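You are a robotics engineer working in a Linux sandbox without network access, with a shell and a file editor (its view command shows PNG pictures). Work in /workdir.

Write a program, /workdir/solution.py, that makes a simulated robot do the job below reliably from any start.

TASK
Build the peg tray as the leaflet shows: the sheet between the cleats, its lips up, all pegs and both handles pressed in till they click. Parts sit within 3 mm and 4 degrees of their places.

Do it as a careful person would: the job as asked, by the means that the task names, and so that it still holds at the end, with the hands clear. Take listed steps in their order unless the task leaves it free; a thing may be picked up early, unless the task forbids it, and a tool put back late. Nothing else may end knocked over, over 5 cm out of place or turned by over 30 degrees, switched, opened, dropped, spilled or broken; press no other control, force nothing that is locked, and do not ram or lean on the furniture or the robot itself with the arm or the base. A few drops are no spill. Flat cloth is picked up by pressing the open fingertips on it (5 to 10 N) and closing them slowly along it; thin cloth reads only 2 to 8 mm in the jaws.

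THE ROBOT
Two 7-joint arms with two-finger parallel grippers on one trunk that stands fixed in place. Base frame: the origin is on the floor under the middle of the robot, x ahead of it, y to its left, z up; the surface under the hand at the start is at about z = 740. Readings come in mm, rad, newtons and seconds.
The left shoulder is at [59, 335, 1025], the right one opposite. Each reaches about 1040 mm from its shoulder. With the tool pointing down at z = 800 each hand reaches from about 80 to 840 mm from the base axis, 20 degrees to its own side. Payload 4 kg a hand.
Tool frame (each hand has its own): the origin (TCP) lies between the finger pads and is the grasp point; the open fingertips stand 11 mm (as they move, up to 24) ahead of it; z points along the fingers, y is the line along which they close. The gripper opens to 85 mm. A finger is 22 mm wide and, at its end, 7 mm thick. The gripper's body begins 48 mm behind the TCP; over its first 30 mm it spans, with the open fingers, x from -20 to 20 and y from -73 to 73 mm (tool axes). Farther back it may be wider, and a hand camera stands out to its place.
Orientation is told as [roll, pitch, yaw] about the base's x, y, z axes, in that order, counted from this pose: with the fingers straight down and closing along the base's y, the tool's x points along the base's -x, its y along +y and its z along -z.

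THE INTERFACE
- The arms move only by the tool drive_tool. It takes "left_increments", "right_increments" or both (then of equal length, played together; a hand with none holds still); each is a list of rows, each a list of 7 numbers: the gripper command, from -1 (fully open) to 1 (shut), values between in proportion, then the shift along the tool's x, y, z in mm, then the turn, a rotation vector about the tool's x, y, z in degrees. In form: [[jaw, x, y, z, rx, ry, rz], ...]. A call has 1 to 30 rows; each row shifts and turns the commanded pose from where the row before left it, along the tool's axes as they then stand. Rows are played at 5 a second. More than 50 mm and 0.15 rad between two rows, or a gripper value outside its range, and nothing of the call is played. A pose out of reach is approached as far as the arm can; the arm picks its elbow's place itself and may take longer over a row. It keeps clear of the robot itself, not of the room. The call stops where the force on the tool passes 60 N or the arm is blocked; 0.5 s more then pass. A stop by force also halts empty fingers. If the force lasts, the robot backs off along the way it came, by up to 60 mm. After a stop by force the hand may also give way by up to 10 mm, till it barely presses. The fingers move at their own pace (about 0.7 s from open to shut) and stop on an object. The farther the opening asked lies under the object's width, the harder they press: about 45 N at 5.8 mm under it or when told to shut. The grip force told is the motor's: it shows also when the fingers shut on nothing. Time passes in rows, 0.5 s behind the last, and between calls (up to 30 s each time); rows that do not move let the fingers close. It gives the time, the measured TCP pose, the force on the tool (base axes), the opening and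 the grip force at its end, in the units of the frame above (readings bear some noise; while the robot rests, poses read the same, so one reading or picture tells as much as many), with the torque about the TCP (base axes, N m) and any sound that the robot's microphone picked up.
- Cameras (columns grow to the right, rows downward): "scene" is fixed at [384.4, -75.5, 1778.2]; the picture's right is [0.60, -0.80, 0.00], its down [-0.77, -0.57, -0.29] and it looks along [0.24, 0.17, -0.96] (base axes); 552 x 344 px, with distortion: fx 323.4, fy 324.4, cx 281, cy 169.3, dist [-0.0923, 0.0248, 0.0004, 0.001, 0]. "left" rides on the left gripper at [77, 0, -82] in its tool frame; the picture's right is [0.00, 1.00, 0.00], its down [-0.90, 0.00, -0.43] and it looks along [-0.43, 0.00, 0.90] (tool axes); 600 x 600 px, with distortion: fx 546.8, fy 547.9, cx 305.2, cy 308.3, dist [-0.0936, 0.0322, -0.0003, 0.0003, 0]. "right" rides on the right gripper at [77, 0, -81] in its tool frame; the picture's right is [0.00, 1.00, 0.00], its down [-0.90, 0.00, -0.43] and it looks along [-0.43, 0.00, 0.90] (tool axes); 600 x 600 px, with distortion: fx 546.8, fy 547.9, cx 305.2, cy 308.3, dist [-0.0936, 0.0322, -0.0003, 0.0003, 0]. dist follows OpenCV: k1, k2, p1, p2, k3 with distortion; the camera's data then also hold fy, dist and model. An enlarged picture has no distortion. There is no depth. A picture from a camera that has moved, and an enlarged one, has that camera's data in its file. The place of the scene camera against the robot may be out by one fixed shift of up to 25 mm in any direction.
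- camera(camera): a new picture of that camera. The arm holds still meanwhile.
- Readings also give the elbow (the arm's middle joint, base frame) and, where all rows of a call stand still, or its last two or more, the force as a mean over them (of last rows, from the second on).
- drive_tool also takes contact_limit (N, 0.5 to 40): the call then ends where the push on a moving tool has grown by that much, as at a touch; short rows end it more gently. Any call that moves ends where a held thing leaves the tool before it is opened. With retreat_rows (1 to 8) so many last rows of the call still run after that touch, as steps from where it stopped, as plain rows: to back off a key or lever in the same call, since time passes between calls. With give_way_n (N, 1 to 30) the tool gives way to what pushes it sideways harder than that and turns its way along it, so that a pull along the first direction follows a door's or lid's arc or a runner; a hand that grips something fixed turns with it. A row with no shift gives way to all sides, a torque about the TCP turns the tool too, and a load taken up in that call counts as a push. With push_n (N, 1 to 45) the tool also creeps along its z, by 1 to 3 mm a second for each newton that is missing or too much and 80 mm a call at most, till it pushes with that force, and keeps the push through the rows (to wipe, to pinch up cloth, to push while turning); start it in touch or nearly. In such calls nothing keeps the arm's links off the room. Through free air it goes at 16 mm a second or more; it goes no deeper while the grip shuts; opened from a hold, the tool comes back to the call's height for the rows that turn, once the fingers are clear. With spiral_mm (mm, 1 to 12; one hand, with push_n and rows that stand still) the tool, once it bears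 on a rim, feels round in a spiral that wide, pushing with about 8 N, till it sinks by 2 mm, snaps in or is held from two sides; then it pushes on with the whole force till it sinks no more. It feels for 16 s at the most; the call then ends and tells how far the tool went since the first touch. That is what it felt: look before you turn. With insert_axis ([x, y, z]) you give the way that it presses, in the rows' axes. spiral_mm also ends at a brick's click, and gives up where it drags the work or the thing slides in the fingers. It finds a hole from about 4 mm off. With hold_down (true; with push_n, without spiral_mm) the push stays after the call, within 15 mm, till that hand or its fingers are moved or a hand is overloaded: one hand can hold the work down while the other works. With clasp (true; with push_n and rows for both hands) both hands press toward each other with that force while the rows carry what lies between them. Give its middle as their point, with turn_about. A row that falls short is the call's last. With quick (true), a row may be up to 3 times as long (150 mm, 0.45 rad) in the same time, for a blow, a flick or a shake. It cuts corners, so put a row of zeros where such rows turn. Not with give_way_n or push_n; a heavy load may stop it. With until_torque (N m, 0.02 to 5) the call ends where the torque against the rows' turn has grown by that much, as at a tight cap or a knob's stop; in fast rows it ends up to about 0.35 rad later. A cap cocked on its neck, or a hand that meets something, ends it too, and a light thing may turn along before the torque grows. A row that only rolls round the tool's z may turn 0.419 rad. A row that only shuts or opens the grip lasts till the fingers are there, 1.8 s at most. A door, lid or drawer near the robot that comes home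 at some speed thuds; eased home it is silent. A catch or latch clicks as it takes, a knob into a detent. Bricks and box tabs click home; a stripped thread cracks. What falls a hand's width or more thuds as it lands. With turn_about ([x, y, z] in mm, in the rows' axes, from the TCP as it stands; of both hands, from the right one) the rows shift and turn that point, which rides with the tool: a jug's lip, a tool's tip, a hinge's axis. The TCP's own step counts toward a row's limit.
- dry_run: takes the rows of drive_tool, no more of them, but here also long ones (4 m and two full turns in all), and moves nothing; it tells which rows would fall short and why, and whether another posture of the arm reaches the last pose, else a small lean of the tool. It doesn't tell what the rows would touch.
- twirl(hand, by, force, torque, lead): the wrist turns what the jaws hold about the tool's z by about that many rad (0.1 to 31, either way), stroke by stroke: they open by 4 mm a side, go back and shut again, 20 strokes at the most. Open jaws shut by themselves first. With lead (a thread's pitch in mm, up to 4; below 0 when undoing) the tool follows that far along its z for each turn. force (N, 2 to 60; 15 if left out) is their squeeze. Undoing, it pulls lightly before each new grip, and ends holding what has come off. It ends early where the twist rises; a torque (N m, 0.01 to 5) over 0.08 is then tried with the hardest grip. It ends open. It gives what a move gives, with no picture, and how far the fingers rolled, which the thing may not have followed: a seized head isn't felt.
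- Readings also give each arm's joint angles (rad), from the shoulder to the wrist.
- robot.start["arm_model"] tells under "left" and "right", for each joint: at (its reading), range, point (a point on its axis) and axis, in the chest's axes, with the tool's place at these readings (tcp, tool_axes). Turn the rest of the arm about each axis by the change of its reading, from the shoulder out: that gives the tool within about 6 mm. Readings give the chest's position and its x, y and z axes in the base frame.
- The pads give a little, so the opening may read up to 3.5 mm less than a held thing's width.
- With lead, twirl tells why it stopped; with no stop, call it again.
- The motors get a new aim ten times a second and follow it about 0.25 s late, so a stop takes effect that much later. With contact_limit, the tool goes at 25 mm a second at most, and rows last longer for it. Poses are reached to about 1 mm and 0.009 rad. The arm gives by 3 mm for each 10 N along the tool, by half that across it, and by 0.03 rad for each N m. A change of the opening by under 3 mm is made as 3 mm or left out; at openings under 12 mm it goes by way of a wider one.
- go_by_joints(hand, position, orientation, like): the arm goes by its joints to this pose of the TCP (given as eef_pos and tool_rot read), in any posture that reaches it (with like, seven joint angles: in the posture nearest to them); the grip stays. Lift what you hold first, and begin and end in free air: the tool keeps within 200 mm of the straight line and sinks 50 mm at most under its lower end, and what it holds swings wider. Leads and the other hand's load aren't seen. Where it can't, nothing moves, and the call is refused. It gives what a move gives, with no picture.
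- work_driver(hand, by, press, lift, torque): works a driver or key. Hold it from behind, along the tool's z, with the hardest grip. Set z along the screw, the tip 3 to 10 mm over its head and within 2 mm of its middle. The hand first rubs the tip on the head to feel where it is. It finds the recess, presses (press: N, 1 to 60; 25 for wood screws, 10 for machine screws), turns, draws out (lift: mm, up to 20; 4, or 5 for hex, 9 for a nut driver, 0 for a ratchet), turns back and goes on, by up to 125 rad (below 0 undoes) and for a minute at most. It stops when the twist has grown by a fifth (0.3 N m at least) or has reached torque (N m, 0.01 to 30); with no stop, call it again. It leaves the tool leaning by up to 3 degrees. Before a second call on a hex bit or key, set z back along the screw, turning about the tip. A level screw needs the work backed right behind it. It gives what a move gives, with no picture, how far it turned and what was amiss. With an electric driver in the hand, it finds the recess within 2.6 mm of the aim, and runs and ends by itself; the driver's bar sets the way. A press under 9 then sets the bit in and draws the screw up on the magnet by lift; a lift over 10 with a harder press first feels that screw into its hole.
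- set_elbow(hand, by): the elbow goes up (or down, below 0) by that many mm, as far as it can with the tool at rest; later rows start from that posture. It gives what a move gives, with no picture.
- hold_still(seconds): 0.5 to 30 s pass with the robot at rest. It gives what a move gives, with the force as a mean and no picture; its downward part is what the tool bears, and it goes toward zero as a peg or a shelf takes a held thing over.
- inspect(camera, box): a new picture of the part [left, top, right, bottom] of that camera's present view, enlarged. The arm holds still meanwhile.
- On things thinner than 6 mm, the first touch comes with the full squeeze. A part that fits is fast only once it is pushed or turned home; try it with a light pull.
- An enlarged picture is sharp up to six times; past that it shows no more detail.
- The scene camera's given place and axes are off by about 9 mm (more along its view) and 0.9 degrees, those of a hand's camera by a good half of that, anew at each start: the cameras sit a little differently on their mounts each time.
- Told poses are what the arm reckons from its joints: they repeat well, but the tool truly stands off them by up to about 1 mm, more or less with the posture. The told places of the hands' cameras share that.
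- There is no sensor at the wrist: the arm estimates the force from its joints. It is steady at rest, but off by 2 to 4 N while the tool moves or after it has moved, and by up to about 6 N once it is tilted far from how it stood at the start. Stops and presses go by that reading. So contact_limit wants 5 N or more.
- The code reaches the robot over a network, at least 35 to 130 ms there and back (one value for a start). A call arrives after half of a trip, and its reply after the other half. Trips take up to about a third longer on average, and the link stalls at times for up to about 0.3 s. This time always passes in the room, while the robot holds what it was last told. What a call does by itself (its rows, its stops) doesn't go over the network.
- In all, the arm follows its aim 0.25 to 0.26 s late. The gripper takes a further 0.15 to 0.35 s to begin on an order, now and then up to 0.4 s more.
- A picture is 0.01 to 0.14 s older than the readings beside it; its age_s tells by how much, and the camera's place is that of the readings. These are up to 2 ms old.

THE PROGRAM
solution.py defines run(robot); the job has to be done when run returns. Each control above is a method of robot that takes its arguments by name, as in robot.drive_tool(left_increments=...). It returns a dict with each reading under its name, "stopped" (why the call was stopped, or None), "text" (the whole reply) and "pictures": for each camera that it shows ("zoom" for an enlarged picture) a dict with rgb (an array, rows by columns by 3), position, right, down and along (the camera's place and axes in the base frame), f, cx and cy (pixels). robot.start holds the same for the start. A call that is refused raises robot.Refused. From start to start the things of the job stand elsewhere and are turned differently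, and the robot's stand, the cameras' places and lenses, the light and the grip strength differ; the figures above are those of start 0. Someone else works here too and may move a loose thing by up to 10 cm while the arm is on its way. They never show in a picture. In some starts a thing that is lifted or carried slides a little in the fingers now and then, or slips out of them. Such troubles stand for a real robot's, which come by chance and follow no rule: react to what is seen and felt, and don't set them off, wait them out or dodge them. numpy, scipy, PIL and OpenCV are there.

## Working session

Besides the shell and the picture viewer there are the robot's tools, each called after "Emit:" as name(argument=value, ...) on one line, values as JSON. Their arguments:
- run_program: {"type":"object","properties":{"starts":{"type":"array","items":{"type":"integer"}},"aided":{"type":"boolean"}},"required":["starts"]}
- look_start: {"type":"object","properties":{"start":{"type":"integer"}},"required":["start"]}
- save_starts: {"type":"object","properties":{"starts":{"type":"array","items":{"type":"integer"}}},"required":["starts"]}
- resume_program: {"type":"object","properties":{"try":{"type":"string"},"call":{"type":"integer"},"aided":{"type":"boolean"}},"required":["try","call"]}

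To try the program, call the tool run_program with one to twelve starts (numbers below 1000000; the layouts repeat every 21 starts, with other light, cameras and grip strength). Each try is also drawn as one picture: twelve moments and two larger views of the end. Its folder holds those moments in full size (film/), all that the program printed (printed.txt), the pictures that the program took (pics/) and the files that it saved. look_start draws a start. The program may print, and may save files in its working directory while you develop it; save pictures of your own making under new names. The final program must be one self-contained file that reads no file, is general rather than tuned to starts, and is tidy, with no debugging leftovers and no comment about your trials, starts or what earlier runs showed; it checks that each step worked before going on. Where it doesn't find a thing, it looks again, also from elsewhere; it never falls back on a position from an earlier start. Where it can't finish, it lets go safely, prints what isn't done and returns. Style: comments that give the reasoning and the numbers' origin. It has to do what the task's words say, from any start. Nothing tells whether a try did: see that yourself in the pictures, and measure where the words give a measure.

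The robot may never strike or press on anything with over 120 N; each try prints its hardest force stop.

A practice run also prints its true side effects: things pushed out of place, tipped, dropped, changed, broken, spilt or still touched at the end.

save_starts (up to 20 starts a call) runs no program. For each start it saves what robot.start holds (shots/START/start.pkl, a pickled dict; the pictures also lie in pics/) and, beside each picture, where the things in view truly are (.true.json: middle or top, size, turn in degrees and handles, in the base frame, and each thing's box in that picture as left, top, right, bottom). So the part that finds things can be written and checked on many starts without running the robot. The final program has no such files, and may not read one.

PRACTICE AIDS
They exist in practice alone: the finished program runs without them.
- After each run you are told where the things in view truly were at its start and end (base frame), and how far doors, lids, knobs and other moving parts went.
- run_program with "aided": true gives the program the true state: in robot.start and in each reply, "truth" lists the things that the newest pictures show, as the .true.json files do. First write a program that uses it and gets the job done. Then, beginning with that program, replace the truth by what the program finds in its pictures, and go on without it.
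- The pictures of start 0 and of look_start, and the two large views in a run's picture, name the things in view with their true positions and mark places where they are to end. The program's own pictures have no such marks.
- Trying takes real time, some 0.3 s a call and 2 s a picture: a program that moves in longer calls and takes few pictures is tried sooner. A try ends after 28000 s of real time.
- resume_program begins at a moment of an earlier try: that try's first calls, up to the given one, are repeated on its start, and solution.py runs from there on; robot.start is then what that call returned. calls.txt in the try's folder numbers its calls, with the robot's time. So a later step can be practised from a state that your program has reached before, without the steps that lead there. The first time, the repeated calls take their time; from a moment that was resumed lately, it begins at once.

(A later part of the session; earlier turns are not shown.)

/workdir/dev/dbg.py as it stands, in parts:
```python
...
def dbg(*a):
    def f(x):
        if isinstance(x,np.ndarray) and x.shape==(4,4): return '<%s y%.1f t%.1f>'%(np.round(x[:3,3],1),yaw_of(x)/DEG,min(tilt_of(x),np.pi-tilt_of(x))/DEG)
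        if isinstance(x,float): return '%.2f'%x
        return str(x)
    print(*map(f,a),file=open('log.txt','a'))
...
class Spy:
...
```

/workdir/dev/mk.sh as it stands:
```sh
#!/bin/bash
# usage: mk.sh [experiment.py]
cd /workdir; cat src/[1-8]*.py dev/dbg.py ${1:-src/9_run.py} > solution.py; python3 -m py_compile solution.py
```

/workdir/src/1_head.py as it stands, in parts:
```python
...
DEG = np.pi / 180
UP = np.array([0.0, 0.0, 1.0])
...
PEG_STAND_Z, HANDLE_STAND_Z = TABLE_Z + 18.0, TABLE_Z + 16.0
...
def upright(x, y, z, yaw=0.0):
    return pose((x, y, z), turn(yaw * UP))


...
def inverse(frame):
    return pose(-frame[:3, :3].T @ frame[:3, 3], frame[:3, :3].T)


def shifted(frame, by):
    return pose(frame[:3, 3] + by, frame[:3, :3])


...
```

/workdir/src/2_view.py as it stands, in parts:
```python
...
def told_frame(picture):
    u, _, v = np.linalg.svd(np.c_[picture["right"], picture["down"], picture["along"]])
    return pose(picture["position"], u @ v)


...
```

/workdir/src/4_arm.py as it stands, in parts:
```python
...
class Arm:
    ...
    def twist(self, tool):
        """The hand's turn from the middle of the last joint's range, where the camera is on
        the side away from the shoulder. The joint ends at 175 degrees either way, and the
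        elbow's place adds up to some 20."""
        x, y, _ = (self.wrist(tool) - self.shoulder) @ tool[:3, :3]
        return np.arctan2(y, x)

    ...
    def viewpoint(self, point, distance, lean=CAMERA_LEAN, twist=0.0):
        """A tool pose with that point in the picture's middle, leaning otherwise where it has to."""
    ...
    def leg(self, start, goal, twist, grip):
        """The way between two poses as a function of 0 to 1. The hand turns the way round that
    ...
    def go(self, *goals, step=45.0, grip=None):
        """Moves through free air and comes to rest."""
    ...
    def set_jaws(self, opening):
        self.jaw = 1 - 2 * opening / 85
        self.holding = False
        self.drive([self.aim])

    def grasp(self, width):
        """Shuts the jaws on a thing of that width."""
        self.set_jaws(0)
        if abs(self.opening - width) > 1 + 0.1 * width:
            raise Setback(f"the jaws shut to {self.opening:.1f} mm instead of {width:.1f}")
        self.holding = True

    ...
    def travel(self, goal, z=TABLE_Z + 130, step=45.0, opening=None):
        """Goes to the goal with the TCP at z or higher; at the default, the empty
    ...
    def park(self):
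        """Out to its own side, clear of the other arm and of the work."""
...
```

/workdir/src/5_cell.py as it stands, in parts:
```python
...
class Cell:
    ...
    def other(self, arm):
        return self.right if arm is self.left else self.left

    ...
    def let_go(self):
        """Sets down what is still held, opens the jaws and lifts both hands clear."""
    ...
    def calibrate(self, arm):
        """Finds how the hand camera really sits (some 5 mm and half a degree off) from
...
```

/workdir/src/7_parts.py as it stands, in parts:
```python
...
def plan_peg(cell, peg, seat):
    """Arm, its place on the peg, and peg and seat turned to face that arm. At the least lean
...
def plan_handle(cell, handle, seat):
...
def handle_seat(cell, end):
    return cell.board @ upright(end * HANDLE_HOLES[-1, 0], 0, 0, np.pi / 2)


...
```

Emit:
run_program(starts=[0,1,2,3,4,5,6,7,8,9,10,12], aided=true)

```text
start 0: the program ran to its end; ended at 182 s after 78 calls; force stops 0; side effects: pt peg0 on the floor; pt peg3 on the floor; picture: runs/023_start0/film.png
truly, at the start (base frame, mm): tray board middle [682.0, 187.0, 750.0], turned -110.0 degrees; facing sheet middle [685.0, 534.0, 749.0], turned 174.0 degrees; locating peg middle [555.0, -52.0, 761.0], turned -90.0 degrees; locating peg middle [555.0, -100.0, 761.0], turned -90.0 degrees; locating peg middle [555.0, -148.0, 761.0], turned -90.0 degrees; locating peg middle [605.0, -52.0, 761.0], turned -90.0 degrees; locating peg middle [605.0, -100.0, 761.0], turned -90.0 degrees; locating peg middle [605.0, -148.0, 761.0], turned -90.0 degrees; carrying handle middle [740.0, -65.0, 775.0], turned -90.0 degrees; carrying handle middle [740.0, -135.0, 775.0], turned -90.0 degrees
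truly, at the end (base frame, mm): tray board middle [682.0, 188.0, 750.0], turned -110.0 degrees; facing sheet middle [685.0, 534.0, 749.0], turned 174.0 degrees; locating peg middle [103.0, 361.0, 16.0], turned 70.0 degrees; locating peg middle [566.0, 1.0, 753.0], turned 56.0 degrees; locating peg middle [642.0, -55.0, 753.0], turned 80.0 degrees; locating peg middle [254.0, 118.0, 13.0], turned 107.0 degrees; locating peg middle [656.0, -82.0, 753.0], turned 137.0 degrees; locating peg middle [600.0, 14.0, 753.0], turned 168.0 degrees; carrying handle middle [740.0, -65.0, 775.0], turned -90.0 degrees; carrying handle middle [740.0, -135.0, 775.0], turned -90.0 degrees

start 1: the program ran to its end; ended at 180 s after 80 calls; force stops 0; side effects: none; picture: runs/023_start1/film.png
truly, at the start (base frame, mm): tray board middle [651.0, 194.0, 750.0], turned -82.0 degrees; facing sheet middle [670.0, 601.0, 749.0], turned 67.0 degrees; locating peg middle [555.0, -52.0, 761.0], turned -90.0 degrees; locating peg middle [555.0, -100.0, 761.0], turned -90.0 degrees; locating peg middle [555.0, -148.0, 761.0], turned -90.0 degrees; locating peg middle [605.0, -52.0, 761.0], turned -90.0 degrees; locating peg middle [605.0, -100.0, 761.0], turned -90.0 degrees; locating peg middle [605.0, -148.0, 761.0], turned -90.0 degrees; carrying handle middle [740.0, -65.0, 775.0], turned -90.0 degrees; carrying handle middle [740.0, -135.0, 775.0], turned -90.0 degrees
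truly, at the end (base frame, mm): tray board middle [651.0, 194.0, 750.0], turned -82.0 degrees; facing sheet middle [670.0, 601.0, 749.0], turned 67.0 degrees; locating peg middle [525.0, 221.0, 753.0], turned -112.0 degrees; locating peg middle [619.0, 90.0, 770.0], turned 156.0 degrees; locating peg middle [657.0, 103.0, 769.0], turned -109.0 degrees; locating peg middle [619.0, -17.0, 756.0], turned 82.0 degrees; locating peg middle [652.0, -13.0, 753.0], turned -169.0 degrees; locating peg middle [766.0, 6.0, 753.0], turned -51.0 degrees; carrying handle middle [740.0, -65.0, 775.0], turned -90.0 degrees; carrying handle middle [740.0, -135.0, 775.0], turned -90.0 degrees

start 2: the program ran to its end; ended at 181 s after 80 calls; force stops 0; side effects: pt peg3 on the floor; picture: runs/023_start2/film.png
truly, at the start (base frame, mm): tray board middle [705.0, 181.0, 750.0], turned 1.0 degrees; facing sheet middle [738.0, 419.0, 749.0], turned -179.0 degrees; locating peg middle [555.0, -102.0, 761.0], turned -90.0 degrees; locating peg middle [555.0, -150.0, 761.0], turned -90.0 degrees; locating peg middle [555.0, -198.0, 761.0], turned -90.0 degrees; locating peg middle [605.0, -102.0, 761.0], turned -90.0 degrees; locating peg middle [605.0, -150.0, 761.0], turned -90.0 degrees; locating peg middle [605.0, -198.0, 761.0], turned -90.0 degrees; carrying handle middle [740.0, -115.0, 775.0], turned -90.0 degrees; carrying handle middle [740.0, -185.0, 775.0], turned -90.0 degrees
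truly, at the end (base frame, mm): tray board middle [705.0, 181.0, 750.0], turned 1.0 degrees; facing sheet middle [738.0, 419.0, 749.0], turned -179.0 degrees; locating peg middle [637.0, -74.0, 753.0], turned -124.0 degrees; locating peg middle [565.0, 17.0, 753.0], turned -123.0 degrees; locating peg middle [741.0, 50.0, 753.0], turned -102.0 degrees; locating peg middle [-63.0, -615.0, 13.0], turned 163.0 degrees; locating peg middle [663.0, -56.0, 755.0], turned -43.0 degrees; locating peg middle [709.0, 60.0, 753.0], turned -141.0 degrees; carrying handle middle [740.0, -115.0, 775.0], turned -90.0 degrees; carrying handle middle [740.0, -185.0, 775.0], turned -90.0 degrees

start 3: the program crashed; ended at 79 s after 35 calls; force stops 0; side effects: none; picture: runs/023_start3/film.png
truly, at the start (base frame, mm): tray board middle [693.0, 244.0, 750.0], turned 170.0 degrees; facing sheet middle [705.0, 599.0, 749.0], turned -128.0 degrees; locating peg middle [555.0, -52.0, 761.0], turned -90.0 degrees; locating peg middle [555.0, -100.0, 761.0], turned -90.0 degrees; locating peg middle [555.0, -148.0, 761.0], turned -90.0 degrees; locating peg middle [605.0, -52.0, 761.0], turned -90.0 degrees; locating peg middle [605.0, -100.0, 761.0], turned -90.0 degrees; locating peg middle [605.0, -148.0, 761.0], turned -90.0 degrees; carrying handle middle [740.0, -65.0, 775.0], turned -90.0 degrees; carrying handle middle [740.0, -135.0, 775.0], turned -90.0 degrees
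truly, at the end (base frame, mm): tray board middle [693.0, 244.0, 750.0], turned 170.0 degrees; facing sheet middle [705.0, 599.0, 749.0], turned -128.0 degrees; locating peg middle [628.0, 83.0, 756.0], turned 35.0 degrees; locating peg middle [677.0, 65.0, 753.0], turned 43.0 degrees; locating peg middle [605.0, -100.0, 761.0], turned -90.0 degrees; carrying handle middle [740.0, -65.0, 775.0], turned -90.0 degrees; carrying handle middle [740.0, -135.0, 775.0], turned -90.0 degrees
Traceback (most recent call last):
  File "solution.py", line 1285, in run
    else: arm.go(shifted(arm.aim, z * UP), step=10)
          ~~~~~~^^^^^^^^^^^^^^^^^^^^^^^^^^^^^^^^^^^
  File "solution.py", line 645, in go
    raise Setback(f"the {self.name} arm was stopped: {self.cell.reply['stopped']}")
<run_path>.Setback: the left arm was stopped: stopped in row 8 (left hand): the held thing left the tool; the commanded pose is now the measured one

start 4: the program ran to its end; ended at 185 s after 78 calls; force stops 0; side effects: pt peg1 on the floor; picture: runs/023_start4/film.png
truly, at the start (base frame, mm): tray board middle [669.0, 129.0, 750.0], turned -99.0 degrees; facing sheet middle [792.0, 478.0, 749.0], turned -1.0 degrees; locating peg middle [555.0, -102.0, 761.0], turned -90.0 degrees; locating peg middle [555.0, -150.0, 761.0], turned -90.0 degrees; locating peg middle [555.0, -198.0, 761.0], turned -90.0 degrees; locating peg middle [605.0, -102.0, 761.0], turned -90.0 degrees; locating peg middle [605.0, -150.0, 761.0], turned -90.0 degrees; locating peg middle [605.0, -198.0, 761.0], turned -90.0 degrees; carrying handle middle [740.0, -115.0, 775.0], turned -90.0 degrees; carrying handle middle [740.0, -185.0, 775.0], turned -90.0 degrees
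truly, at the end (base frame, mm): tray board middle [669.0, 129.0, 750.0], turned -99.0 degrees; facing sheet middle [792.0, 478.0, 749.0], turned -1.0 degrees; locating peg middle [666.0, -90.0, 753.0], turned 27.0 degrees; locating peg middle [621.0, -52.0, 753.0], turned 59.0 degrees; carrying handle middle [740.0, -115.0, 775.0], turned -90.0 degrees; carrying handle middle [740.0, -185.0, 775.0], turned -90.0 degrees

start 5: the program ran to its end; ended at 184 s after 78 calls; force stops 0; side effects: none; picture: runs/023_start5/film.png
truly, at the start (base frame, mm): tray board middle [671.0, 146.0, 750.0], turned -2.0 degrees; facing sheet middle [744.0, 428.0, 749.0], turned -3.0 degrees; locating peg middle [555.0, -152.0, 761.0], turned -90.0 degrees; locating peg middle [555.0, -200.0, 761.0], turned -90.0 degrees; locating peg middle [555.0, -248.0, 761.0], turned -90.0 degrees; locating peg middle [605.0, -152.0, 761.0], turned -90.0 degrees; locating peg middle [605.0, -200.0, 761.0], turned -90.0 degrees; locating peg middle [605.0, -248.0, 761.0], turned -90.0 degrees; carrying handle middle [740.0, -165.0, 775.0], turned -90.0 degrees; carrying handle middle [740.0, -235.0, 775.0], turned -90.0 degrees
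truly, at the end (base frame, mm): tray board middle [671.0, 146.0, 750.0], turned -2.0 degrees; facing sheet middle [744.0, 428.0, 749.0], turned -3.0 degrees; locating peg middle [576.0, 22.0, 753.0], turned -79.0 degrees; locating peg middle [632.0, -105.0, 756.0], turned 106.0 degrees; locating peg middle [883.0, 69.0, 753.0], turned 57.0 degrees; locating peg middle [633.0, -2.0, 753.0], turned 162.0 degrees; locating peg middle [540.0, 8.0, 753.0], turned 132.0 degrees; locating peg middle [678.0, -37.0, 753.0], turned 76.0 degrees; carrying handle middle [740.0, -165.0, 775.0], turned -90.0 degrees; carrying handle middle [740.0, -235.0, 775.0], turned -90.0 degrees

start 6: the program ran to its end; ended at 177 s after 79 calls; force stops 0; side effects: pt peg4 on the floor; picture: runs/023_start6/film.png
truly, at the start (base frame, mm): tray board middle [679.0, 174.0, 750.0], turned 145.0 degrees; facing sheet middle [732.0, 572.0, 749.0], turned -170.0 degrees; locating peg middle [555.0, -52.0, 761.0], turned -90.0 degrees; locating peg middle [555.0, -100.0, 761.0], turned -90.0 degrees; locating peg middle [555.0, -148.0, 761.0], turned -90.0 degrees; locating peg middle [605.0, -52.0, 761.0], turned -90.0 degrees; locating peg middle [605.0, -100.0, 761.0], turned -90.0 degrees; locating peg middle [605.0, -148.0, 761.0], turned -90.0 degrees; carrying handle middle [740.0, -65.0, 775.0], turned -90.0 degrees; carrying handle middle [740.0, -135.0, 775.0], turned -90.0 degrees
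truly, at the end (base frame, mm): tray board middle [679.0, 174.0, 750.0], turned 145.0 degrees; facing sheet middle [732.0, 572.0, 749.0], turned -170.0 degrees; locating peg middle [670.0, -37.0, 753.0], turned -35.0 degrees; locating peg middle [703.0, -35.0, 756.0], turned -173.0 degrees; locating peg middle [598.0, -4.0, 753.0], turned -105.0 degrees; locating peg middle [733.0, 77.0, 771.0], turned -44.0 degrees; locating peg middle [60.0, 693.0, 13.0], turned -70.0 degrees; locating peg middle [548.0, -9.0, 756.0], turned 111.0 degrees; carrying handle middle [740.0, -65.0, 775.0], turned -90.0 degrees; carrying handle middle [740.0, -135.0, 775.0], turned -90.0 degrees

start 7: the program ran to its end; ended at 174 s after 79 calls; force stops 0; side effects: pt peg0 on the floor; picture: runs/023_start7/film.png
truly, at the start (base frame, mm): tray board middle [698.0, 247.0, 750.0], turned -18.0 degrees; facing sheet middle [727.0, 528.0, 749.0], turned 173.0 degrees; locating peg middle [555.0, -2.0, 761.0], turned -90.0 degrees; locating peg middle [555.0, -50.0, 761.0], turned -90.0 degrees; locating peg middle [555.0, -98.0, 761.0], turned -90.0 degrees; locating peg middle [605.0, -2.0, 761.0], turned -90.0 degrees; locating peg middle [605.0, -50.0, 761.0], turned -90.0 degrees; locating peg middle [605.0, -98.0, 761.0], turned -90.0 degrees; carrying handle middle [740.0, -15.0, 775.0], turned -90.0 degrees; carrying handle middle [740.0, -85.0, 775.0], turned -90.0 degrees
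truly, at the end (base frame, mm): tray board middle [698.0, 247.0, 750.0], turned -18.0 degrees; facing sheet middle [727.0, 528.0, 749.0], turned 173.0 degrees; locating peg middle [682.0, -195.0, 13.0], turned -161.0 degrees; locating peg middle [824.0, 79.0, 753.0], turned 36.0 degrees; locating peg middle [690.0, 16.0, 756.0], turned -94.0 degrees; locating peg middle [595.0, 39.0, 756.0], turned 86.0 degrees; locating peg middle [633.0, 40.0, 756.0], turned 107.0 degrees; locating peg middle [666.0, 60.0, 753.0], turned -38.0 degrees; carrying handle middle [740.0, -15.0, 775.0], turned -90.0 degrees; carrying handle middle [740.0, -85.0, 775.0], turned -90.0 degrees

start 8: the program ran to its end; ended at 182 s after 77 calls; force stops 0; side effects: none; picture: runs/023_start8/film.png
truly, at the start (base frame, mm): tray board middle [738.0, 173.0, 750.0], turned -22.0 degrees; facing sheet middle [758.0, 534.0, 749.0], turned -41.0 degrees; locating peg middle [605.0, -102.0, 761.0], turned -90.0 degrees; locating peg middle [605.0, -150.0, 761.0], turned -90.0 degrees; locating peg middle [605.0, -198.0, 761.0], turned -90.0 degrees; locating peg middle [655.0, -102.0, 761.0], turned -90.0 degrees; locating peg middle [655.0, -150.0, 761.0], turned -90.0 degrees; locating peg middle [655.0, -198.0, 761.0], turned -90.0 degrees; carrying handle middle [790.0, -115.0, 775.0], turned -90.0 degrees; carrying handle middle [790.0, -185.0, 775.0], turned -90.0 degrees
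truly, at the end (base frame, mm): tray board middle [738.0, 173.0, 750.0], turned -22.0 degrees; facing sheet middle [758.0, 534.0, 749.0], turned -41.0 degrees; locating peg middle [599.0, 12.0, 756.0], turned 98.0 degrees; locating peg middle [682.0, 22.0, 753.0], turned -73.0 degrees; locating peg middle [757.0, 38.0, 753.0], turned 100.0 degrees; locating peg middle [619.0, 57.0, 753.0], turned -97.0 degrees; locating peg middle [796.0, -17.0, 753.0], turned 117.0 degrees; locating peg middle [800.0, -47.0, 753.0], turned 44.0 degrees; carrying handle middle [790.0, -115.0, 775.0], turned -90.0 degrees; carrying handle middle [790.0, -185.0, 775.0], turned -90.0 degrees

start 9: the program ran to its end; ended at 178 s after 77 calls; force stops 0; side effects: pt peg0 on the floor; picture: runs/023_start9/film.png
truly, at the start (base frame, mm): tray board middle [639.0, 195.0, 750.0], turned -81.0 degrees; facing sheet middle [694.0, 549.0, 749.0], turned 9.0 degrees; locating peg middle [555.0, -52.0, 761.0], turned -90.0 degrees; locating peg middle [555.0, -100.0, 761.0], turned -90.0 degrees; locating peg middle [555.0, -148.0, 761.0], turned -90.0 degrees; locating peg middle [605.0, -52.0, 761.0], turned -90.0 degrees; locating peg middle [605.0, -100.0, 761.0], turned -90.0 degrees; locating peg middle [605.0, -148.0, 761.0], turned -90.0 degrees; carrying handle middle [740.0, -65.0, 775.0], turned -90.0 degrees; carrying handle middle [740.0, -135.0, 775.0], turned -90.0 degrees
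truly, at the end (base frame, mm): tray board middle [639.0, 195.0, 750.0], turned -81.0 degrees; facing sheet middle [694.0, 549.0, 749.0], turned 9.0 degrees; locating peg middle [294.0, 169.0, 13.0], turned 149.0 degrees; locating peg middle [603.0, 49.0, 771.0], turned -117.0 degrees; locating peg middle [579.0, -23.0, 766.0], turned 90.0 degrees; locating peg middle [545.0, 232.0, 769.0], turned 2.0 degrees; locating peg middle [578.0, 1.0, 753.0], turned 60.0 degrees; locating peg middle [731.0, 29.0, 755.0], turned 83.0 degrees; carrying handle middle [740.0, -65.0, 775.0], turned -90.0 degrees; carrying handle middle [740.0, -135.0, 775.0], turned -90.0 degrees

start 10: the program ran to its end; ended at 182 s after 79 calls; force stops 0; side effects: none; picture: runs/023_start10/film.png
truly, at the start (base frame, mm): tray board middle [682.0, 126.0, 750.0], turned 10.0 degrees; facing sheet middle [687.0, 440.0, 749.0], turned 16.0 degrees; locating peg middle [555.0, -102.0, 761.0], turned -90.0 degrees; locating peg middle [555.0, -150.0, 761.0], turned -90.0 degrees; locating peg middle [555.0, -198.0, 761.0], turned -90.0 degrees; locating peg middle [605.0, -102.0, 761.0], turned -90.0 degrees; locating peg middle [605.0, -150.0, 761.0], turned -90.0 degrees; locating peg middle [605.0, -198.0, 761.0], turned -90.0 degrees; carrying handle middle [740.0, -115.0, 775.0], turned -90.0 degrees; carrying handle middle [740.0, -185.0, 775.0], turned -90.0 degrees
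truly, at the end (base frame, mm): tray board middle [682.0, 126.0, 750.0], turned 10.0 degrees; facing sheet middle [687.0, 440.0, 749.0], turned 16.0 degrees; locating peg middle [666.0, 0.0, 753.0], turned 27.0 degrees; locating peg middle [544.0, -56.0, 753.0], turned 77.0 degrees; locating peg middle [778.0, 17.0, 753.0], turned 58.0 degrees; locating peg middle [791.0, -86.0, 753.0], turned -76.0 degrees; locating peg middle [611.0, -38.0, 756.0], turned -82.0 degrees; locating peg middle [649.0, -157.0, 753.0], turned 155.0 degrees; carrying handle middle [740.0, -115.0, 775.0], turned -90.0 degrees; carrying handle middle [740.0, -185.0, 775.0], turned -90.0 degrees

start 12: the program ran to its end; ended at 176 s after 80 calls; force stops 0; side effects: none; picture: runs/023_start12/film.png
truly, at the start (base frame, mm): tray board middle [711.0, 255.0, 750.0], turned -92.0 degrees; facing sheet middle [738.0, 602.0, 749.0], turned 6.0 degrees; locating peg middle [555.0, -52.0, 761.0], turned -90.0 degrees; locating peg middle [555.0, -100.0, 761.0], turned -90.0 degrees; locating peg middle [555.0, -148.0, 761.0], turned -90.0 degrees; locating peg middle [605.0, -52.0, 761.0], turned -90.0 degrees; locating peg middle [605.0, -100.0, 761.0], turned -90.0 degrees; locating peg middle [605.0, -148.0, 761.0], turned -90.0 degrees; carrying handle middle [740.0, -65.0, 775.0], turned -90.0 degrees; carrying handle middle [740.0, -135.0, 775.0], turned -90.0 degrees
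truly, at the end (base frame, mm): tray board middle [711.0, 255.0, 750.0], turned -92.0 degrees; facing sheet middle [738.0, 602.0, 749.0], turned 6.0 degrees; locating peg middle [563.0, 131.0, 753.0], turned 49.0 degrees; locating peg middle [505.0, 42.0, 753.0], turned -97.0 degrees; locating peg middle [690.0, 41.0, 753.0], turned -95.0 degrees; locating peg middle [572.0, 56.0, 753.0], turned 36.0 degrees; locating peg middle [759.0, 42.0, 753.0], turned -83.0 degrees; locating peg middle [716.0, -39.0, 755.0], turned -133.0 degrees; carrying handle middle [740.0, -65.0, 775.0], turned -90.0 degrees; carrying handle middle [740.0, -135.0, 775.0], turned -90.0 degrees
```

```bash
cd /workdir; grep -h DROP runs/023_start*/log.txt | sort -k2,2n -k3,3n | sed 's/DROP//; s/\.0//g' | cut -c1-140
```

```text
 25 12 [ 661. -101.  783.] -> [([678, -37, 753], 90, 76)] n 6 6
 25 12 [569.  -8. 783.] -> [([103, 361, 16], 180, 70)] n 6 6
 25 12 [577. -17. 783.] -> [([599, -4, 753], 90, -105)] n 6 6
 25 12 [578. -22. 783.] -> [([588, 20, 753], 90, -121), ([649, -32, 753], 90, 89)] n 6 6
 25 12 [581. -35. 783.] -> [([642, -54, 754], 100, -14)] n 6 6
 25 12 [586.  32. 783.] -> [([548, -9, 756], 158, 111)] n 6 6
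 25 12 [592.  22. 783.] -> [([505, 42, 753], 58, -97)] n 6 6
 25 12 [592. -22. 783.] -> [([561, -169, 13], 90, 40), ([621, -52, 753], 90, 59)] n 6 6
 25 12 [605. -65. 783.] -> [([570, -58, 757], 176, 82)] n 6 6
 25 12 [617.  72. 783.] -> [([647, 3, 753], 90, -147)] n 6 6
 25 12 [619.  33. 783.] -> [([639, 82, 756], 158, 47)] n 6 6
 25 12 [619. -16. 783.] -> [([563, 131, 753], 58, 49), ([572, 56, 753], 90, 36)] n 6 6
 25 12 [622.  21. 783.] -> [([619, -17, 756], 147, 82)] n 6 6
 25 12 [627. -15. 783.] -> [([565, 17, 753], 90, -123)] n 6 6
 25 12 [630.  -7. 783.] -> [([587, -1, 753], 90, 114)] n 6 6
 25 12 [635. -35. 783.] -> [([637, -74, 753], 90, -124), ([663, -56, 755], 127, -43)] n 6 6
 25 12 [639.  17. 783.] -> [([254, 118, 13], 90, 107)] n 6 6
 25 12 [650.  33. 783.] -> [([614, 36, 755], 127, 31)] n 6 6
 25 12 [666.  27. 783.] -> [([629, 83, 756], 158, 35), ([677, 65, 753], 90, 43)] n 6 6
 25 12 [667. -54. 783.] -> [([666, 0, 753], 59, 27), ([649, -157, 753], 90, 155)] n 6 6
 25 12 [668.  37. 783.] -> [([824, 79, 753], 90, 36), ([690, 16, 756], 158, -94), ([595, 39, 756], 158, 86), ([633, 41, 756], 158, 108)] n 6
 25 12 [679. -30. 783.] -> [([742, -10, 769], 90, -3)] n 6 6
 25 12 [701.  72. 783.] -> [([666, 60, 753], 58, -38)] n 6 6
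 25 30 [ 636. -120.  783.] -> [([632, -105, 756], 157, 106), ([883, 69, 753], 91, 57)] n 6 6
 25 30 [559. -74. 783.] -> [([574, 20, 753], 58, -85)] n 6 6
 25 30 [560.  36. 783.] -> [([294, 169, 13], 90, 149)] n 6 6
 25 30 [561.  10. 783.] -> [([525, 220, 753], 90, -112)] n 6 6
 25 30 [566. -51. 783.] -> [([629, -63, 753], 90, -122)] n 6 6
 25 30 [568.  -5. 783.] -> [([566, 90, 753], 58, -92)] n 6 6
 25 30 [575.  19. 783.] -> [([587, 64, 771], 127, 41)] n 6 6
 25 30 [595.   7. 783.] -> [([619, 90, 770], 124, 156), ([657, 103, 769], 90, -109)] n 6 6
 25 30 [608.  78. 783.] -> [([602, 38, 756], 180, 85)] n 6 6
 25 30 [611. -33. 783.] -> [([598, 12, 756], 158, 100)] n 6 6
 25 30 [617.  33. 783.] -> [([703, 59, 753], 58, -89)] n 6 6
 25 30 [629. -38. 783.] -> [([674, -41, 753], 58, -171), ([544, -56, 753], 90, 77), ([610, -38, 756], 158, -81)] n 6 6
 25 30 [657. -13. 783.] -> [([619, 57, 753], 58, -97)] n 6 6
 25 30 [670.   2. 783.] -> [([766, 6, 753], 90, -51)] n 6 6
 25 30 [679. -37. 783.] -> [([741, 50, 753], 90, -102), ([709, 60, 753], 90, -141)] n 6 6
 25 30 [686.  12. 783.] -> [([690, 41, 753], 90, -95), ([759, 42, 753], 58, -83), ([716, -39, 755], 126, -133)] n 6 6
 25 30 [688.  31. 783.] -> [([733, 77, 771], 173, -44)] n 6 6
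 25 30 [688. -23. 783.] -> [([717, 18, 756], 158, 46)] n 6 6
 25 30 [699. -18. 783.] -> [([778, 17, 753], 90, 58), ([791, -86, 753], 90, -76)] n 6 6
 63 12 [560.  34. 821.] -> [([682, -195, 13], 90, -161)] n 6 6
 63 12 [568. -49. 821.] -> [([658, -82, 753], 58, 5)] n 6 6
 63 12 [580.  -5. 821.] -> [([592, 2, 755], 127, 149)] n 6 6
 63 12 [586.  -5. 821.] -> [([579, -23, 766], 90, 90), ([578, 1, 753], 59, 60)] n 6 6
 63 12 [597. -29. 821.] -> [([773, -30, 753], 90, -77)] n 6 6
 63 12 [605. -46. 821.] -> [([642, -61, 753], 90, 56), ([-63, -615, 13], 58, 163)] n 6 6
 63 12 [606. -67. 821.] -> [([629, -117, 756], 158, 142)] n 6 6
 63 12 [631.  30. 821.] -> [([670, -36, 753], 90, -35), ([703, -36, 756], 158, -171), ([60, 693, 13], 90, -70)] n 6 6
 63 12 [644.  73. 821.] -> [([681, 25, 753], 90, 36), ([630, 31, 756], 158, 63)] n 6 6
 63 12 [656.  17. 821.] -> [([748, 47, 753], 58, -71)] n 6 6
 63 12 [661.  -7. 821.] -> [([566, 1, 753], 90, 56), ([642, -55, 753], 90, 80), ([656, -82, 753], 90, 137), ([600, 14, 753], 90, 168)] n 6 6
 63 12 [662.  -2. 821.] -> [([731, 29, 755], 128, 83)] n 6 6
 63 30 [ 601. -104.  821.] -> [([632, -5, 753], 90, 157)] n 6 6
 63 30 [572.  35. 821.] -> [([603, 49, 771], 127, -117)] n 6 6
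 63 30 [574. -21. 821.] -> [([647, -3, 753], 71, -4)] n 6 6
 63 30 [611. -18. 821.] -> [([545, 232, 769], 90, 2)] n 6 6
 63 30 [617.  28. 821.] -> [([638, 2, 753], 90, -98), ([693, -31, 756], 158, -172)] n 6 6
 63 30 [625. -52. 821.] -> [([701, -64, 755], 127, -144)] n 6 6
 63 30 [628. -66. 821.] -> [([576, 22, 753], 59, -79), ([633, -2, 753], 90, 162), ([540, 8, 753], 90, 132)] n 6 6
 63 30 [640. -65. 821.] -> [([666, -90, 753], 58, 27), ([555, -57, 753], 90, 23), ([698, -69, 755], 127, -129), ([673, -59, 756], 158, -102)
 63 30 [641.  16. 821.] -> [([652, -13, 753], 90, -169)] n 6 6
 63 30 [645. -13. 821.] -> [([661, -76, 755], 120, 79)] n 6 6
 63 30 [662. -12. 821.] -> [([682, 22, 753], 90, -73)] n 6 6
 63 30 [684. -43. 821.] -> [([778, -31, 753], 58, 16)] n 6 6
 63 30 [729. -26. 821.] -> [([758, 10, 753], 90, -66)] n 6 6
 63 30 [744. -24. 821.] -> [([757, 38, 753], 59, 100), ([796, -17, 753], 58, 117), ([800, -47, 753], 59, 44)] n 6 6
```

```bash
cd /workdir; cat > dev/e6.py <<'E'

def run(robot):
    import pickle
    robot = Spy(robot); cell = Cell(robot); L, R = cell.left, cell.right
    cell.calibrate(R); cell.calibrate(L)
    c=cell; pickle.dump((c.board,c.left.mount,c.right.mount,c.left.mount_error,c.right.mount_error),open('state.pkl','wb'))
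    L.park(); R.park()
    def T(name): return [t for t in robot.camera(camera='scene')['truth'] if name in t['name']]
    all_ = T(''); board = cell.board
    sh = [t for t in all_ if 'sheet' in t['name']][0]
    rng = np.random.default_rng(int(abs(board[0, 3] * 1000)))
    pegs = sorted([np.array(t['centre']) for t in all_ if 'peg' in t['name']], key=lambda p: -p[1])
    hs = sorted([np.array(t['centre']) for t in all_ if 'handle' in t['name']], key=lambda p: -p[1])
    def drop(arm, goal):
        arm.go(goal, step=30); arm.set_jaws(50); arm.go(shifted(arm.aim, 60 * UP))
    for k, h in enumerate(hs):
      try:
        arm, hold, handle, seat = plan_handle(cell, upright(*h[:2], HANDLE_STAND_Z), handle_seat(cell, 1 - 2 * k))
        cell.other(arm).park()
        arm.travel(shifted(handle @ hold, 40 * UP), opening=26); arm.go(handle @ hold, step=15); arm.grasp(9.4)
        arm.go(shifted(arm.aim, 70 * UP), step=15)
        at = arm.leg(arm.aim, shifted(seat @ hold, 70 * UP), arm.twist(arm.aim), inverse(hold))(rng.uniform(0.03, 0.25 + 0.7 * (1 - k)))
        drop(arm, at)
      except Setback as e: dbg(e); cell.let_go()
    for k, p in enumerate(pegs):
      try:
        to = [np.array(sh['centre'][:2]) + rng.uniform(-40, 40, 2), board[:2, 3] + rng.uniform(-60, 60, 2), np.array([665, pegs[0][1] + rng.uniform(-30, 80)])][k // 2]
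        arm, hold, peg, seat = plan_peg(cell, upright(*p[:2], PEG_STAND_Z), upright(*to, PEG_STAND_Z))
        cell.other(arm).park()
        arm.travel(shifted(peg @ hold, 30 * UP), opening=35); arm.go(peg @ hold, step=15); arm.grasp(25.6)
        arm.go(shifted(arm.aim, 63 * UP), step=15)
        drop(arm, shifted(seat @ hold, 63 * UP))
      except Setback as e: dbg(e); cell.let_go()
    L.park(); R.park(); robot.hold_still(seconds=20)
    parts = [t for t in T('') if ('peg' in t['name'] or 'handle' in t['name']) and t['centre'][2] > 700]
    data = []
    def shot(arm, tag, point):
        r = robot.camera(camera=arm.name); p = r['pictures'][arm.name]
        data.append(dict(tag=tag, point=point, pic=p, err=arm.mount_error, tool=told_frame(p) @ inverse(arm.mount), truth=r['truth']))
    for arm, point in ((R, [670, -60, 740]), (L, [*board[:2, 3], 740]), (L, [*sh['centre'][:2], 740])):
        cell.other(arm).park(); arm.travel(arm.viewpoint(np.array(point, float), 420), opening=85); shot(arm, 'far', point)
    for t in sorted(parts, key=lambda t: -t['centre'][1]):
        point = np.array(t['centre']) + rng.uniform(-5, 5, 3); arm = L if point[1] > 0 else R
        cell.other(arm).park()
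        for tw in (0, 80, -80):
            try: arm.travel(arm.viewpoint(point, 270, 25 * DEG, tw * DEG), opening=85)
            except Setback as e: dbg(e)
            shot(arm, t['name'], t)
        dbg(t['name'], t['centre'], t['tilt'], t['yaw'], t['foot_top_z'])
    pickle.dump(data, open('data.pkl', 'wb'))
E
dev/mk.sh dev/e6.py
```

```text
(no output)
```

Emit:
run_program(starts=[0,1,4,5,6,7,8,10], aided=true)

```text
start 0: the program ran to its end; ended at 342 s after 157 calls; force stops 0; side effects: none; picture: runs/024_start0/film.png
truly, at the start (base frame, mm): tray board middle [682.0, 187.0, 750.0], turned -110.0 degrees; facing sheet middle [685.0, 534.0, 749.0], turned 174.0 degrees; locating peg middle [555.0, -52.0, 761.0], turned -90.0 degrees; locating peg middle [555.0, -100.0, 761.0], turned -90.0 degrees; locating peg middle [555.0, -148.0, 761.0], turned -90.0 degrees; locating peg middle [605.0, -52.0, 761.0], turned -90.0 degrees; locating peg middle [605.0, -100.0, 761.0], turned -90.0 degrees; locating peg middle [605.0, -148.0, 761.0], turned -90.0 degrees; carrying handle middle [740.0, -65.0, 775.0], turned -90.0 degrees; carrying handle middle [740.0, -135.0, 775.0], turned -90.0 degrees
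truly, at the end (base frame, mm): tray board middle [682.0, 187.0, 750.0], turned -110.0 degrees; facing sheet middle [685.0, 534.0, 749.0], turned 174.0 degrees; locating peg middle [631.0, 604.0, 758.0], turned 117.0 degrees; locating peg middle [664.0, 144.0, 771.0], turned 149.0 degrees; locating peg middle [608.0, -2.0, 753.0], turned 131.0 degrees; locating peg middle [686.0, 539.0, 758.0], turned 104.0 degrees; locating peg middle [641.0, 290.0, 769.0], turned 15.0 degrees; locating peg middle [740.0, -10.0, 753.0], turned 76.0 degrees; carrying handle middle [757.0, 154.0, 760.0], turned -126.0 degrees; carrying handle middle [668.0, -154.0, 753.0], turned -164.0 degrees

start 1: the program ran to its end; ended at 346 s after 157 calls; force stops 0; side effects: none; picture: runs/024_start1/film.png
truly, at the start (base frame, mm): tray board middle [651.0, 194.0, 750.0], turned -82.0 degrees; facing sheet middle [670.0, 601.0, 749.0], turned 67.0 degrees; locating peg middle [555.0, -52.0, 761.0], turned -90.0 degrees; locating peg middle [555.0, -100.0, 761.0], turned -90.0 degrees; locating peg middle [555.0, -148.0, 761.0], turned -90.0 degrees; locating peg middle [605.0, -52.0, 761.0], turned -90.0 degrees; locating peg middle [605.0, -100.0, 761.0], turned -90.0 degrees; locating peg middle [605.0, -148.0, 761.0], turned -90.0 degrees; carrying handle middle [740.0, -65.0, 775.0], turned -90.0 degrees; carrying handle middle [740.0, -135.0, 775.0], turned -90.0 degrees
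truly, at the end (base frame, mm): tray board middle [651.0, 194.0, 750.0], turned -82.0 degrees; facing sheet middle [670.0, 601.0, 749.0], turned 67.0 degrees; locating peg middle [636.0, 540.0, 757.0], turned 23.0 degrees; locating peg middle [699.0, 174.0, 772.0], turned -93.0 degrees; locating peg middle [532.0, 70.0, 753.0], turned 31.0 degrees; locating peg middle [701.0, 577.0, 757.0], turned -11.0 degrees; locating peg middle [675.0, 248.0, 772.0], turned -53.0 degrees; locating peg middle [757.0, -2.0, 753.0], turned 88.0 degrees; carrying handle middle [651.0, 287.0, 762.0], turned 97.0 degrees; carrying handle middle [726.0, -99.0, 786.0], turned -88.0 degrees; leaflet middle [1007.0, 106.0, 873.0], turned -94.0 degrees

start 4: the program ran to its end; ended at 258 s after 114 calls; force stops 0; side effects: none; picture: runs/024_start4/film.png
truly, at the start (base frame, mm): tray board middle [669.0, 129.0, 750.0], turned -99.0 degrees; facing sheet middle [792.0, 478.0, 749.0], turned -1.0 degrees; locating peg middle [555.0, -102.0, 761.0], turned -90.0 degrees; locating peg middle [555.0, -150.0, 761.0], turned -90.0 degrees; locating peg middle [555.0, -198.0, 761.0], turned -90.0 degrees; locating peg middle [605.0, -102.0, 761.0], turned -90.0 degrees; locating peg middle [605.0, -150.0, 761.0], turned -90.0 degrees; locating peg middle [605.0, -198.0, 761.0], turned -90.0 degrees; carrying handle middle [740.0, -115.0, 775.0], turned -90.0 degrees; carrying handle middle [740.0, -185.0, 775.0], turned -90.0 degrees
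truly, at the end (base frame, mm): tray board middle [669.0, 129.0, 750.0], turned -99.0 degrees; facing sheet middle [792.0, 478.0, 749.0], turned -1.0 degrees; locating peg middle [887.0, 505.0, 758.0], turned -131.0 degrees; locating peg middle [752.0, 118.0, 771.0], turned -137.0 degrees; locating peg middle [669.0, -59.0, 755.0], turned 154.0 degrees; locating peg middle [745.0, 749.0, 753.0], turned -121.0 degrees; locating peg middle [653.0, -153.0, 753.0], turned 102.0 degrees; carrying handle middle [740.0, -115.0, 775.0], turned -90.0 degrees; carrying handle middle [747.0, -76.0, 753.0], turned -90.0 degrees; leaflet middle [963.0, 21.0, 873.0], turned -76.0 degrees

start 5: the program ran to its end; ended at 332 s after 151 calls; force stops 0; side effects: pt peg2 on the floor; picture: runs/024_start5/film.png
truly, at the start (base frame, mm): tray board middle [671.0, 146.0, 750.0], turned -2.0 degrees; facing sheet middle [744.0, 428.0, 749.0], turned -3.0 degrees; locating peg middle [555.0, -152.0, 761.0], turned -90.0 degrees; locating peg middle [555.0, -200.0, 761.0], turned -90.0 degrees; locating peg middle [555.0, -248.0, 761.0], turned -90.0 degrees; locating peg middle [605.0, -152.0, 761.0], turned -90.0 degrees; locating peg middle [605.0, -200.0, 761.0], turned -90.0 degrees; locating peg middle [605.0, -248.0, 761.0], turned -90.0 degrees; carrying handle middle [740.0, -165.0, 775.0], turned -90.0 degrees; carrying handle middle [740.0, -235.0, 775.0], turned -90.0 degrees
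truly, at the end (base frame, mm): tray board middle [671.0, 146.0, 750.0], turned -2.0 degrees; facing sheet middle [744.0, 428.0, 749.0], turned -3.0 degrees; locating peg middle [924.0, 439.0, 753.0], turned -62.0 degrees; locating peg middle [736.0, 59.0, 769.0], turned -117.0 degrees; locating peg middle [370.0, -607.0, 13.0], turned 80.0 degrees; locating peg middle [852.0, 432.0, 755.0], turned -82.0 degrees; locating peg middle [733.0, 107.0, 769.0], turned -81.0 degrees; locating peg middle [659.0, -158.0, 754.0], turned -49.0 degrees; carrying handle middle [896.0, 106.0, 766.0], turned -174.0 degrees; carrying handle middle [696.0, -144.0, 746.0], turned 125.0 degrees; leaflet middle [1002.0, -20.0, 873.0], turned -84.0 degrees

start 6: the program ran to its end; ended at 332 s after 156 calls; force stops 0; side effects: none; picture: runs/024_start6/film.png
truly, at the start (base frame, mm): tray board middle [679.0, 174.0, 750.0], turned 145.0 degrees; facing sheet middle [732.0, 572.0, 749.0], turned -170.0 degrees; locating peg middle [555.0, -52.0, 761.0], turned -90.0 degrees; locating peg middle [555.0, -100.0, 761.0], turned -90.0 degrees; locating peg middle [555.0, -148.0, 761.0], turned -90.0 degrees; locating peg middle [605.0, -52.0, 761.0], turned -90.0 degrees; locating peg middle [605.0, -100.0, 761.0], turned -90.0 degrees; locating peg middle [605.0, -148.0, 761.0], turned -90.0 degrees; carrying handle middle [740.0, -65.0, 775.0], turned -90.0 degrees; carrying handle middle [740.0, -135.0, 775.0], turned -90.0 degrees
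truly, at the end (base frame, mm): tray board middle [679.0, 174.0, 750.0], turned 145.0 degrees; facing sheet middle [732.0, 572.0, 749.0], turned -170.0 degrees; locating peg middle [733.0, 552.0, 758.0], turned 116.0 degrees; locating peg middle [691.0, 172.0, 772.0], turned -127.0 degrees; locating peg middle [602.0, -100.0, 770.0], turned -80.0 degrees; locating peg middle [760.0, 617.0, 758.0], turned 18.0 degrees; locating peg middle [658.0, 236.0, 772.0], turned -147.0 degrees; locating peg middle [635.0, 57.0, 753.0], turned 106.0 degrees; carrying handle middle [663.0, 50.0, 756.0], turned 10.0 degrees; carrying handle middle [778.0, -160.0, 755.0], turned 133.0 degrees; leaflet middle [1023.0, 72.0, 873.0], turned -94.0 degrees

start 7: the program ran to its end; ended at 323 s after 154 calls; force stops 0; side effects: none; picture: runs/024_start7/film.png
truly, at the start (base frame, mm): tray board middle [698.0, 247.0, 750.0], turned -18.0 degrees; facing sheet middle [727.0, 528.0, 749.0], turned 173.0 degrees; locating peg middle [555.0, -2.0, 761.0], turned -90.0 degrees; locating peg middle [555.0, -50.0, 761.0], turned -90.0 degrees; locating peg middle [555.0, -98.0, 761.0], turned -90.0 degrees; locating peg middle [605.0, -2.0, 761.0], turned -90.0 degrees; locating peg middle [605.0, -50.0, 761.0], turned -90.0 degrees; locating peg middle [605.0, -98.0, 761.0], turned -90.0 degrees; carrying handle middle [740.0, -15.0, 775.0], turned -90.0 degrees; carrying handle middle [740.0, -85.0, 775.0], turned -90.0 degrees
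truly, at the end (base frame, mm): tray board middle [698.0, 247.0, 750.0], turned -18.0 degrees; facing sheet middle [727.0, 528.0, 749.0], turned 173.0 degrees; locating peg middle [705.0, 587.0, 755.0], turned -7.0 degrees; locating peg middle [776.0, 262.0, 772.0], turned 108.0 degrees; locating peg middle [655.0, -95.0, 753.0], turned -57.0 degrees; locating peg middle [759.0, 500.0, 757.0], turned -161.0 degrees; locating peg middle [750.0, 319.0, 769.0], turned 89.0 degrees; locating peg middle [582.0, 159.0, 756.0], turned 116.0 degrees; carrying handle middle [604.0, 252.0, 762.0], turned 154.0 degrees; carrying handle middle [832.0, -170.0, 746.0], turned 129.0 degrees

start 8: the program ran to its end; ended at 342 s after 156 calls; force stops 0; side effects: none; picture: runs/024_start8/film.png
truly, at the start (base frame, mm): tray board middle [738.0, 173.0, 750.0], turned -22.0 degrees; facing sheet middle [758.0, 534.0, 749.0], turned -41.0 degrees; locating peg middle [605.0, -102.0, 761.0], turned -90.0 degrees; locating peg middle [605.0, -150.0, 761.0], turned -90.0 degrees; locating peg middle [605.0, -198.0, 761.0], turned -90.0 degrees; locating peg middle [655.0, -102.0, 761.0], turned -90.0 degrees; locating peg middle [655.0, -150.0, 761.0], turned -90.0 degrees; locating peg middle [655.0, -198.0, 761.0], turned -90.0 degrees; carrying handle middle [790.0, -115.0, 775.0], turned -90.0 degrees; carrying handle middle [790.0, -185.0, 775.0], turned -90.0 degrees
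truly, at the end (base frame, mm): tray board middle [738.0, 173.0, 750.0], turned -22.0 degrees; facing sheet middle [758.0, 534.0, 749.0], turned -41.0 degrees; locating peg middle [865.0, 506.0, 753.0], turned 160.0 degrees; locating peg middle [792.0, 132.0, 772.0], turned -105.0 degrees; locating peg middle [695.0, -270.0, 753.0], turned 81.0 degrees; locating peg middle [738.0, 641.0, 755.0], turned -131.0 degrees; locating peg middle [757.0, 186.0, 769.0], turned -86.0 degrees; locating peg middle [756.0, -31.0, 753.0], turned -32.0 degrees; carrying handle middle [689.0, 55.0, 759.0], turned 84.0 degrees; carrying handle middle [792.0, -113.0, 762.0], turned 134.0 degrees

start 10: the program ran to its end; ended at 334 s after 155 calls; force stops 0; side effects: none; picture: runs/024_start10/film.png
truly, at the start (base frame, mm): tray board middle [682.0, 126.0, 750.0], turned 10.0 degrees; facing sheet middle [687.0, 440.0, 749.0], turned 16.0 degrees; locating peg middle [555.0, -102.0, 761.0], turned -90.0 degrees; locating peg middle [555.0, -150.0, 761.0], turned -90.0 degrees; locating peg middle [555.0, -198.0, 761.0], turned -90.0 degrees; locating peg middle [605.0, -102.0, 761.0], turned -90.0 degrees; locating peg middle [605.0, -150.0, 761.0], turned -90.0 degrees; locating peg middle [605.0, -198.0, 761.0], turned -90.0 degrees; carrying handle middle [740.0, -115.0, 775.0], turned -90.0 degrees; carrying handle middle [740.0, -185.0, 775.0], turned -90.0 degrees
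truly, at the end (base frame, mm): tray board middle [682.0, 126.0, 750.0], turned 10.0 degrees; facing sheet middle [687.0, 440.0, 749.0], turned 16.0 degrees; locating peg middle [752.0, 423.0, 758.0], turned -82.0 degrees; locating peg middle [710.0, 151.0, 769.0], turned -108.0 degrees; locating peg middle [682.0, -40.0, 753.0], turned -125.0 degrees; locating peg middle [648.0, 421.0, 755.0], turned -82.0 degrees; locating peg middle [709.0, 69.0, 769.0], turned -94.0 degrees; locating peg middle [656.0, -55.0, 753.0], turned -139.0 degrees; carrying handle middle [858.0, 68.0, 755.0], turned -10.0 degrees; carrying handle middle [730.0, -172.0, 786.0], turned -85.0 degrees
```

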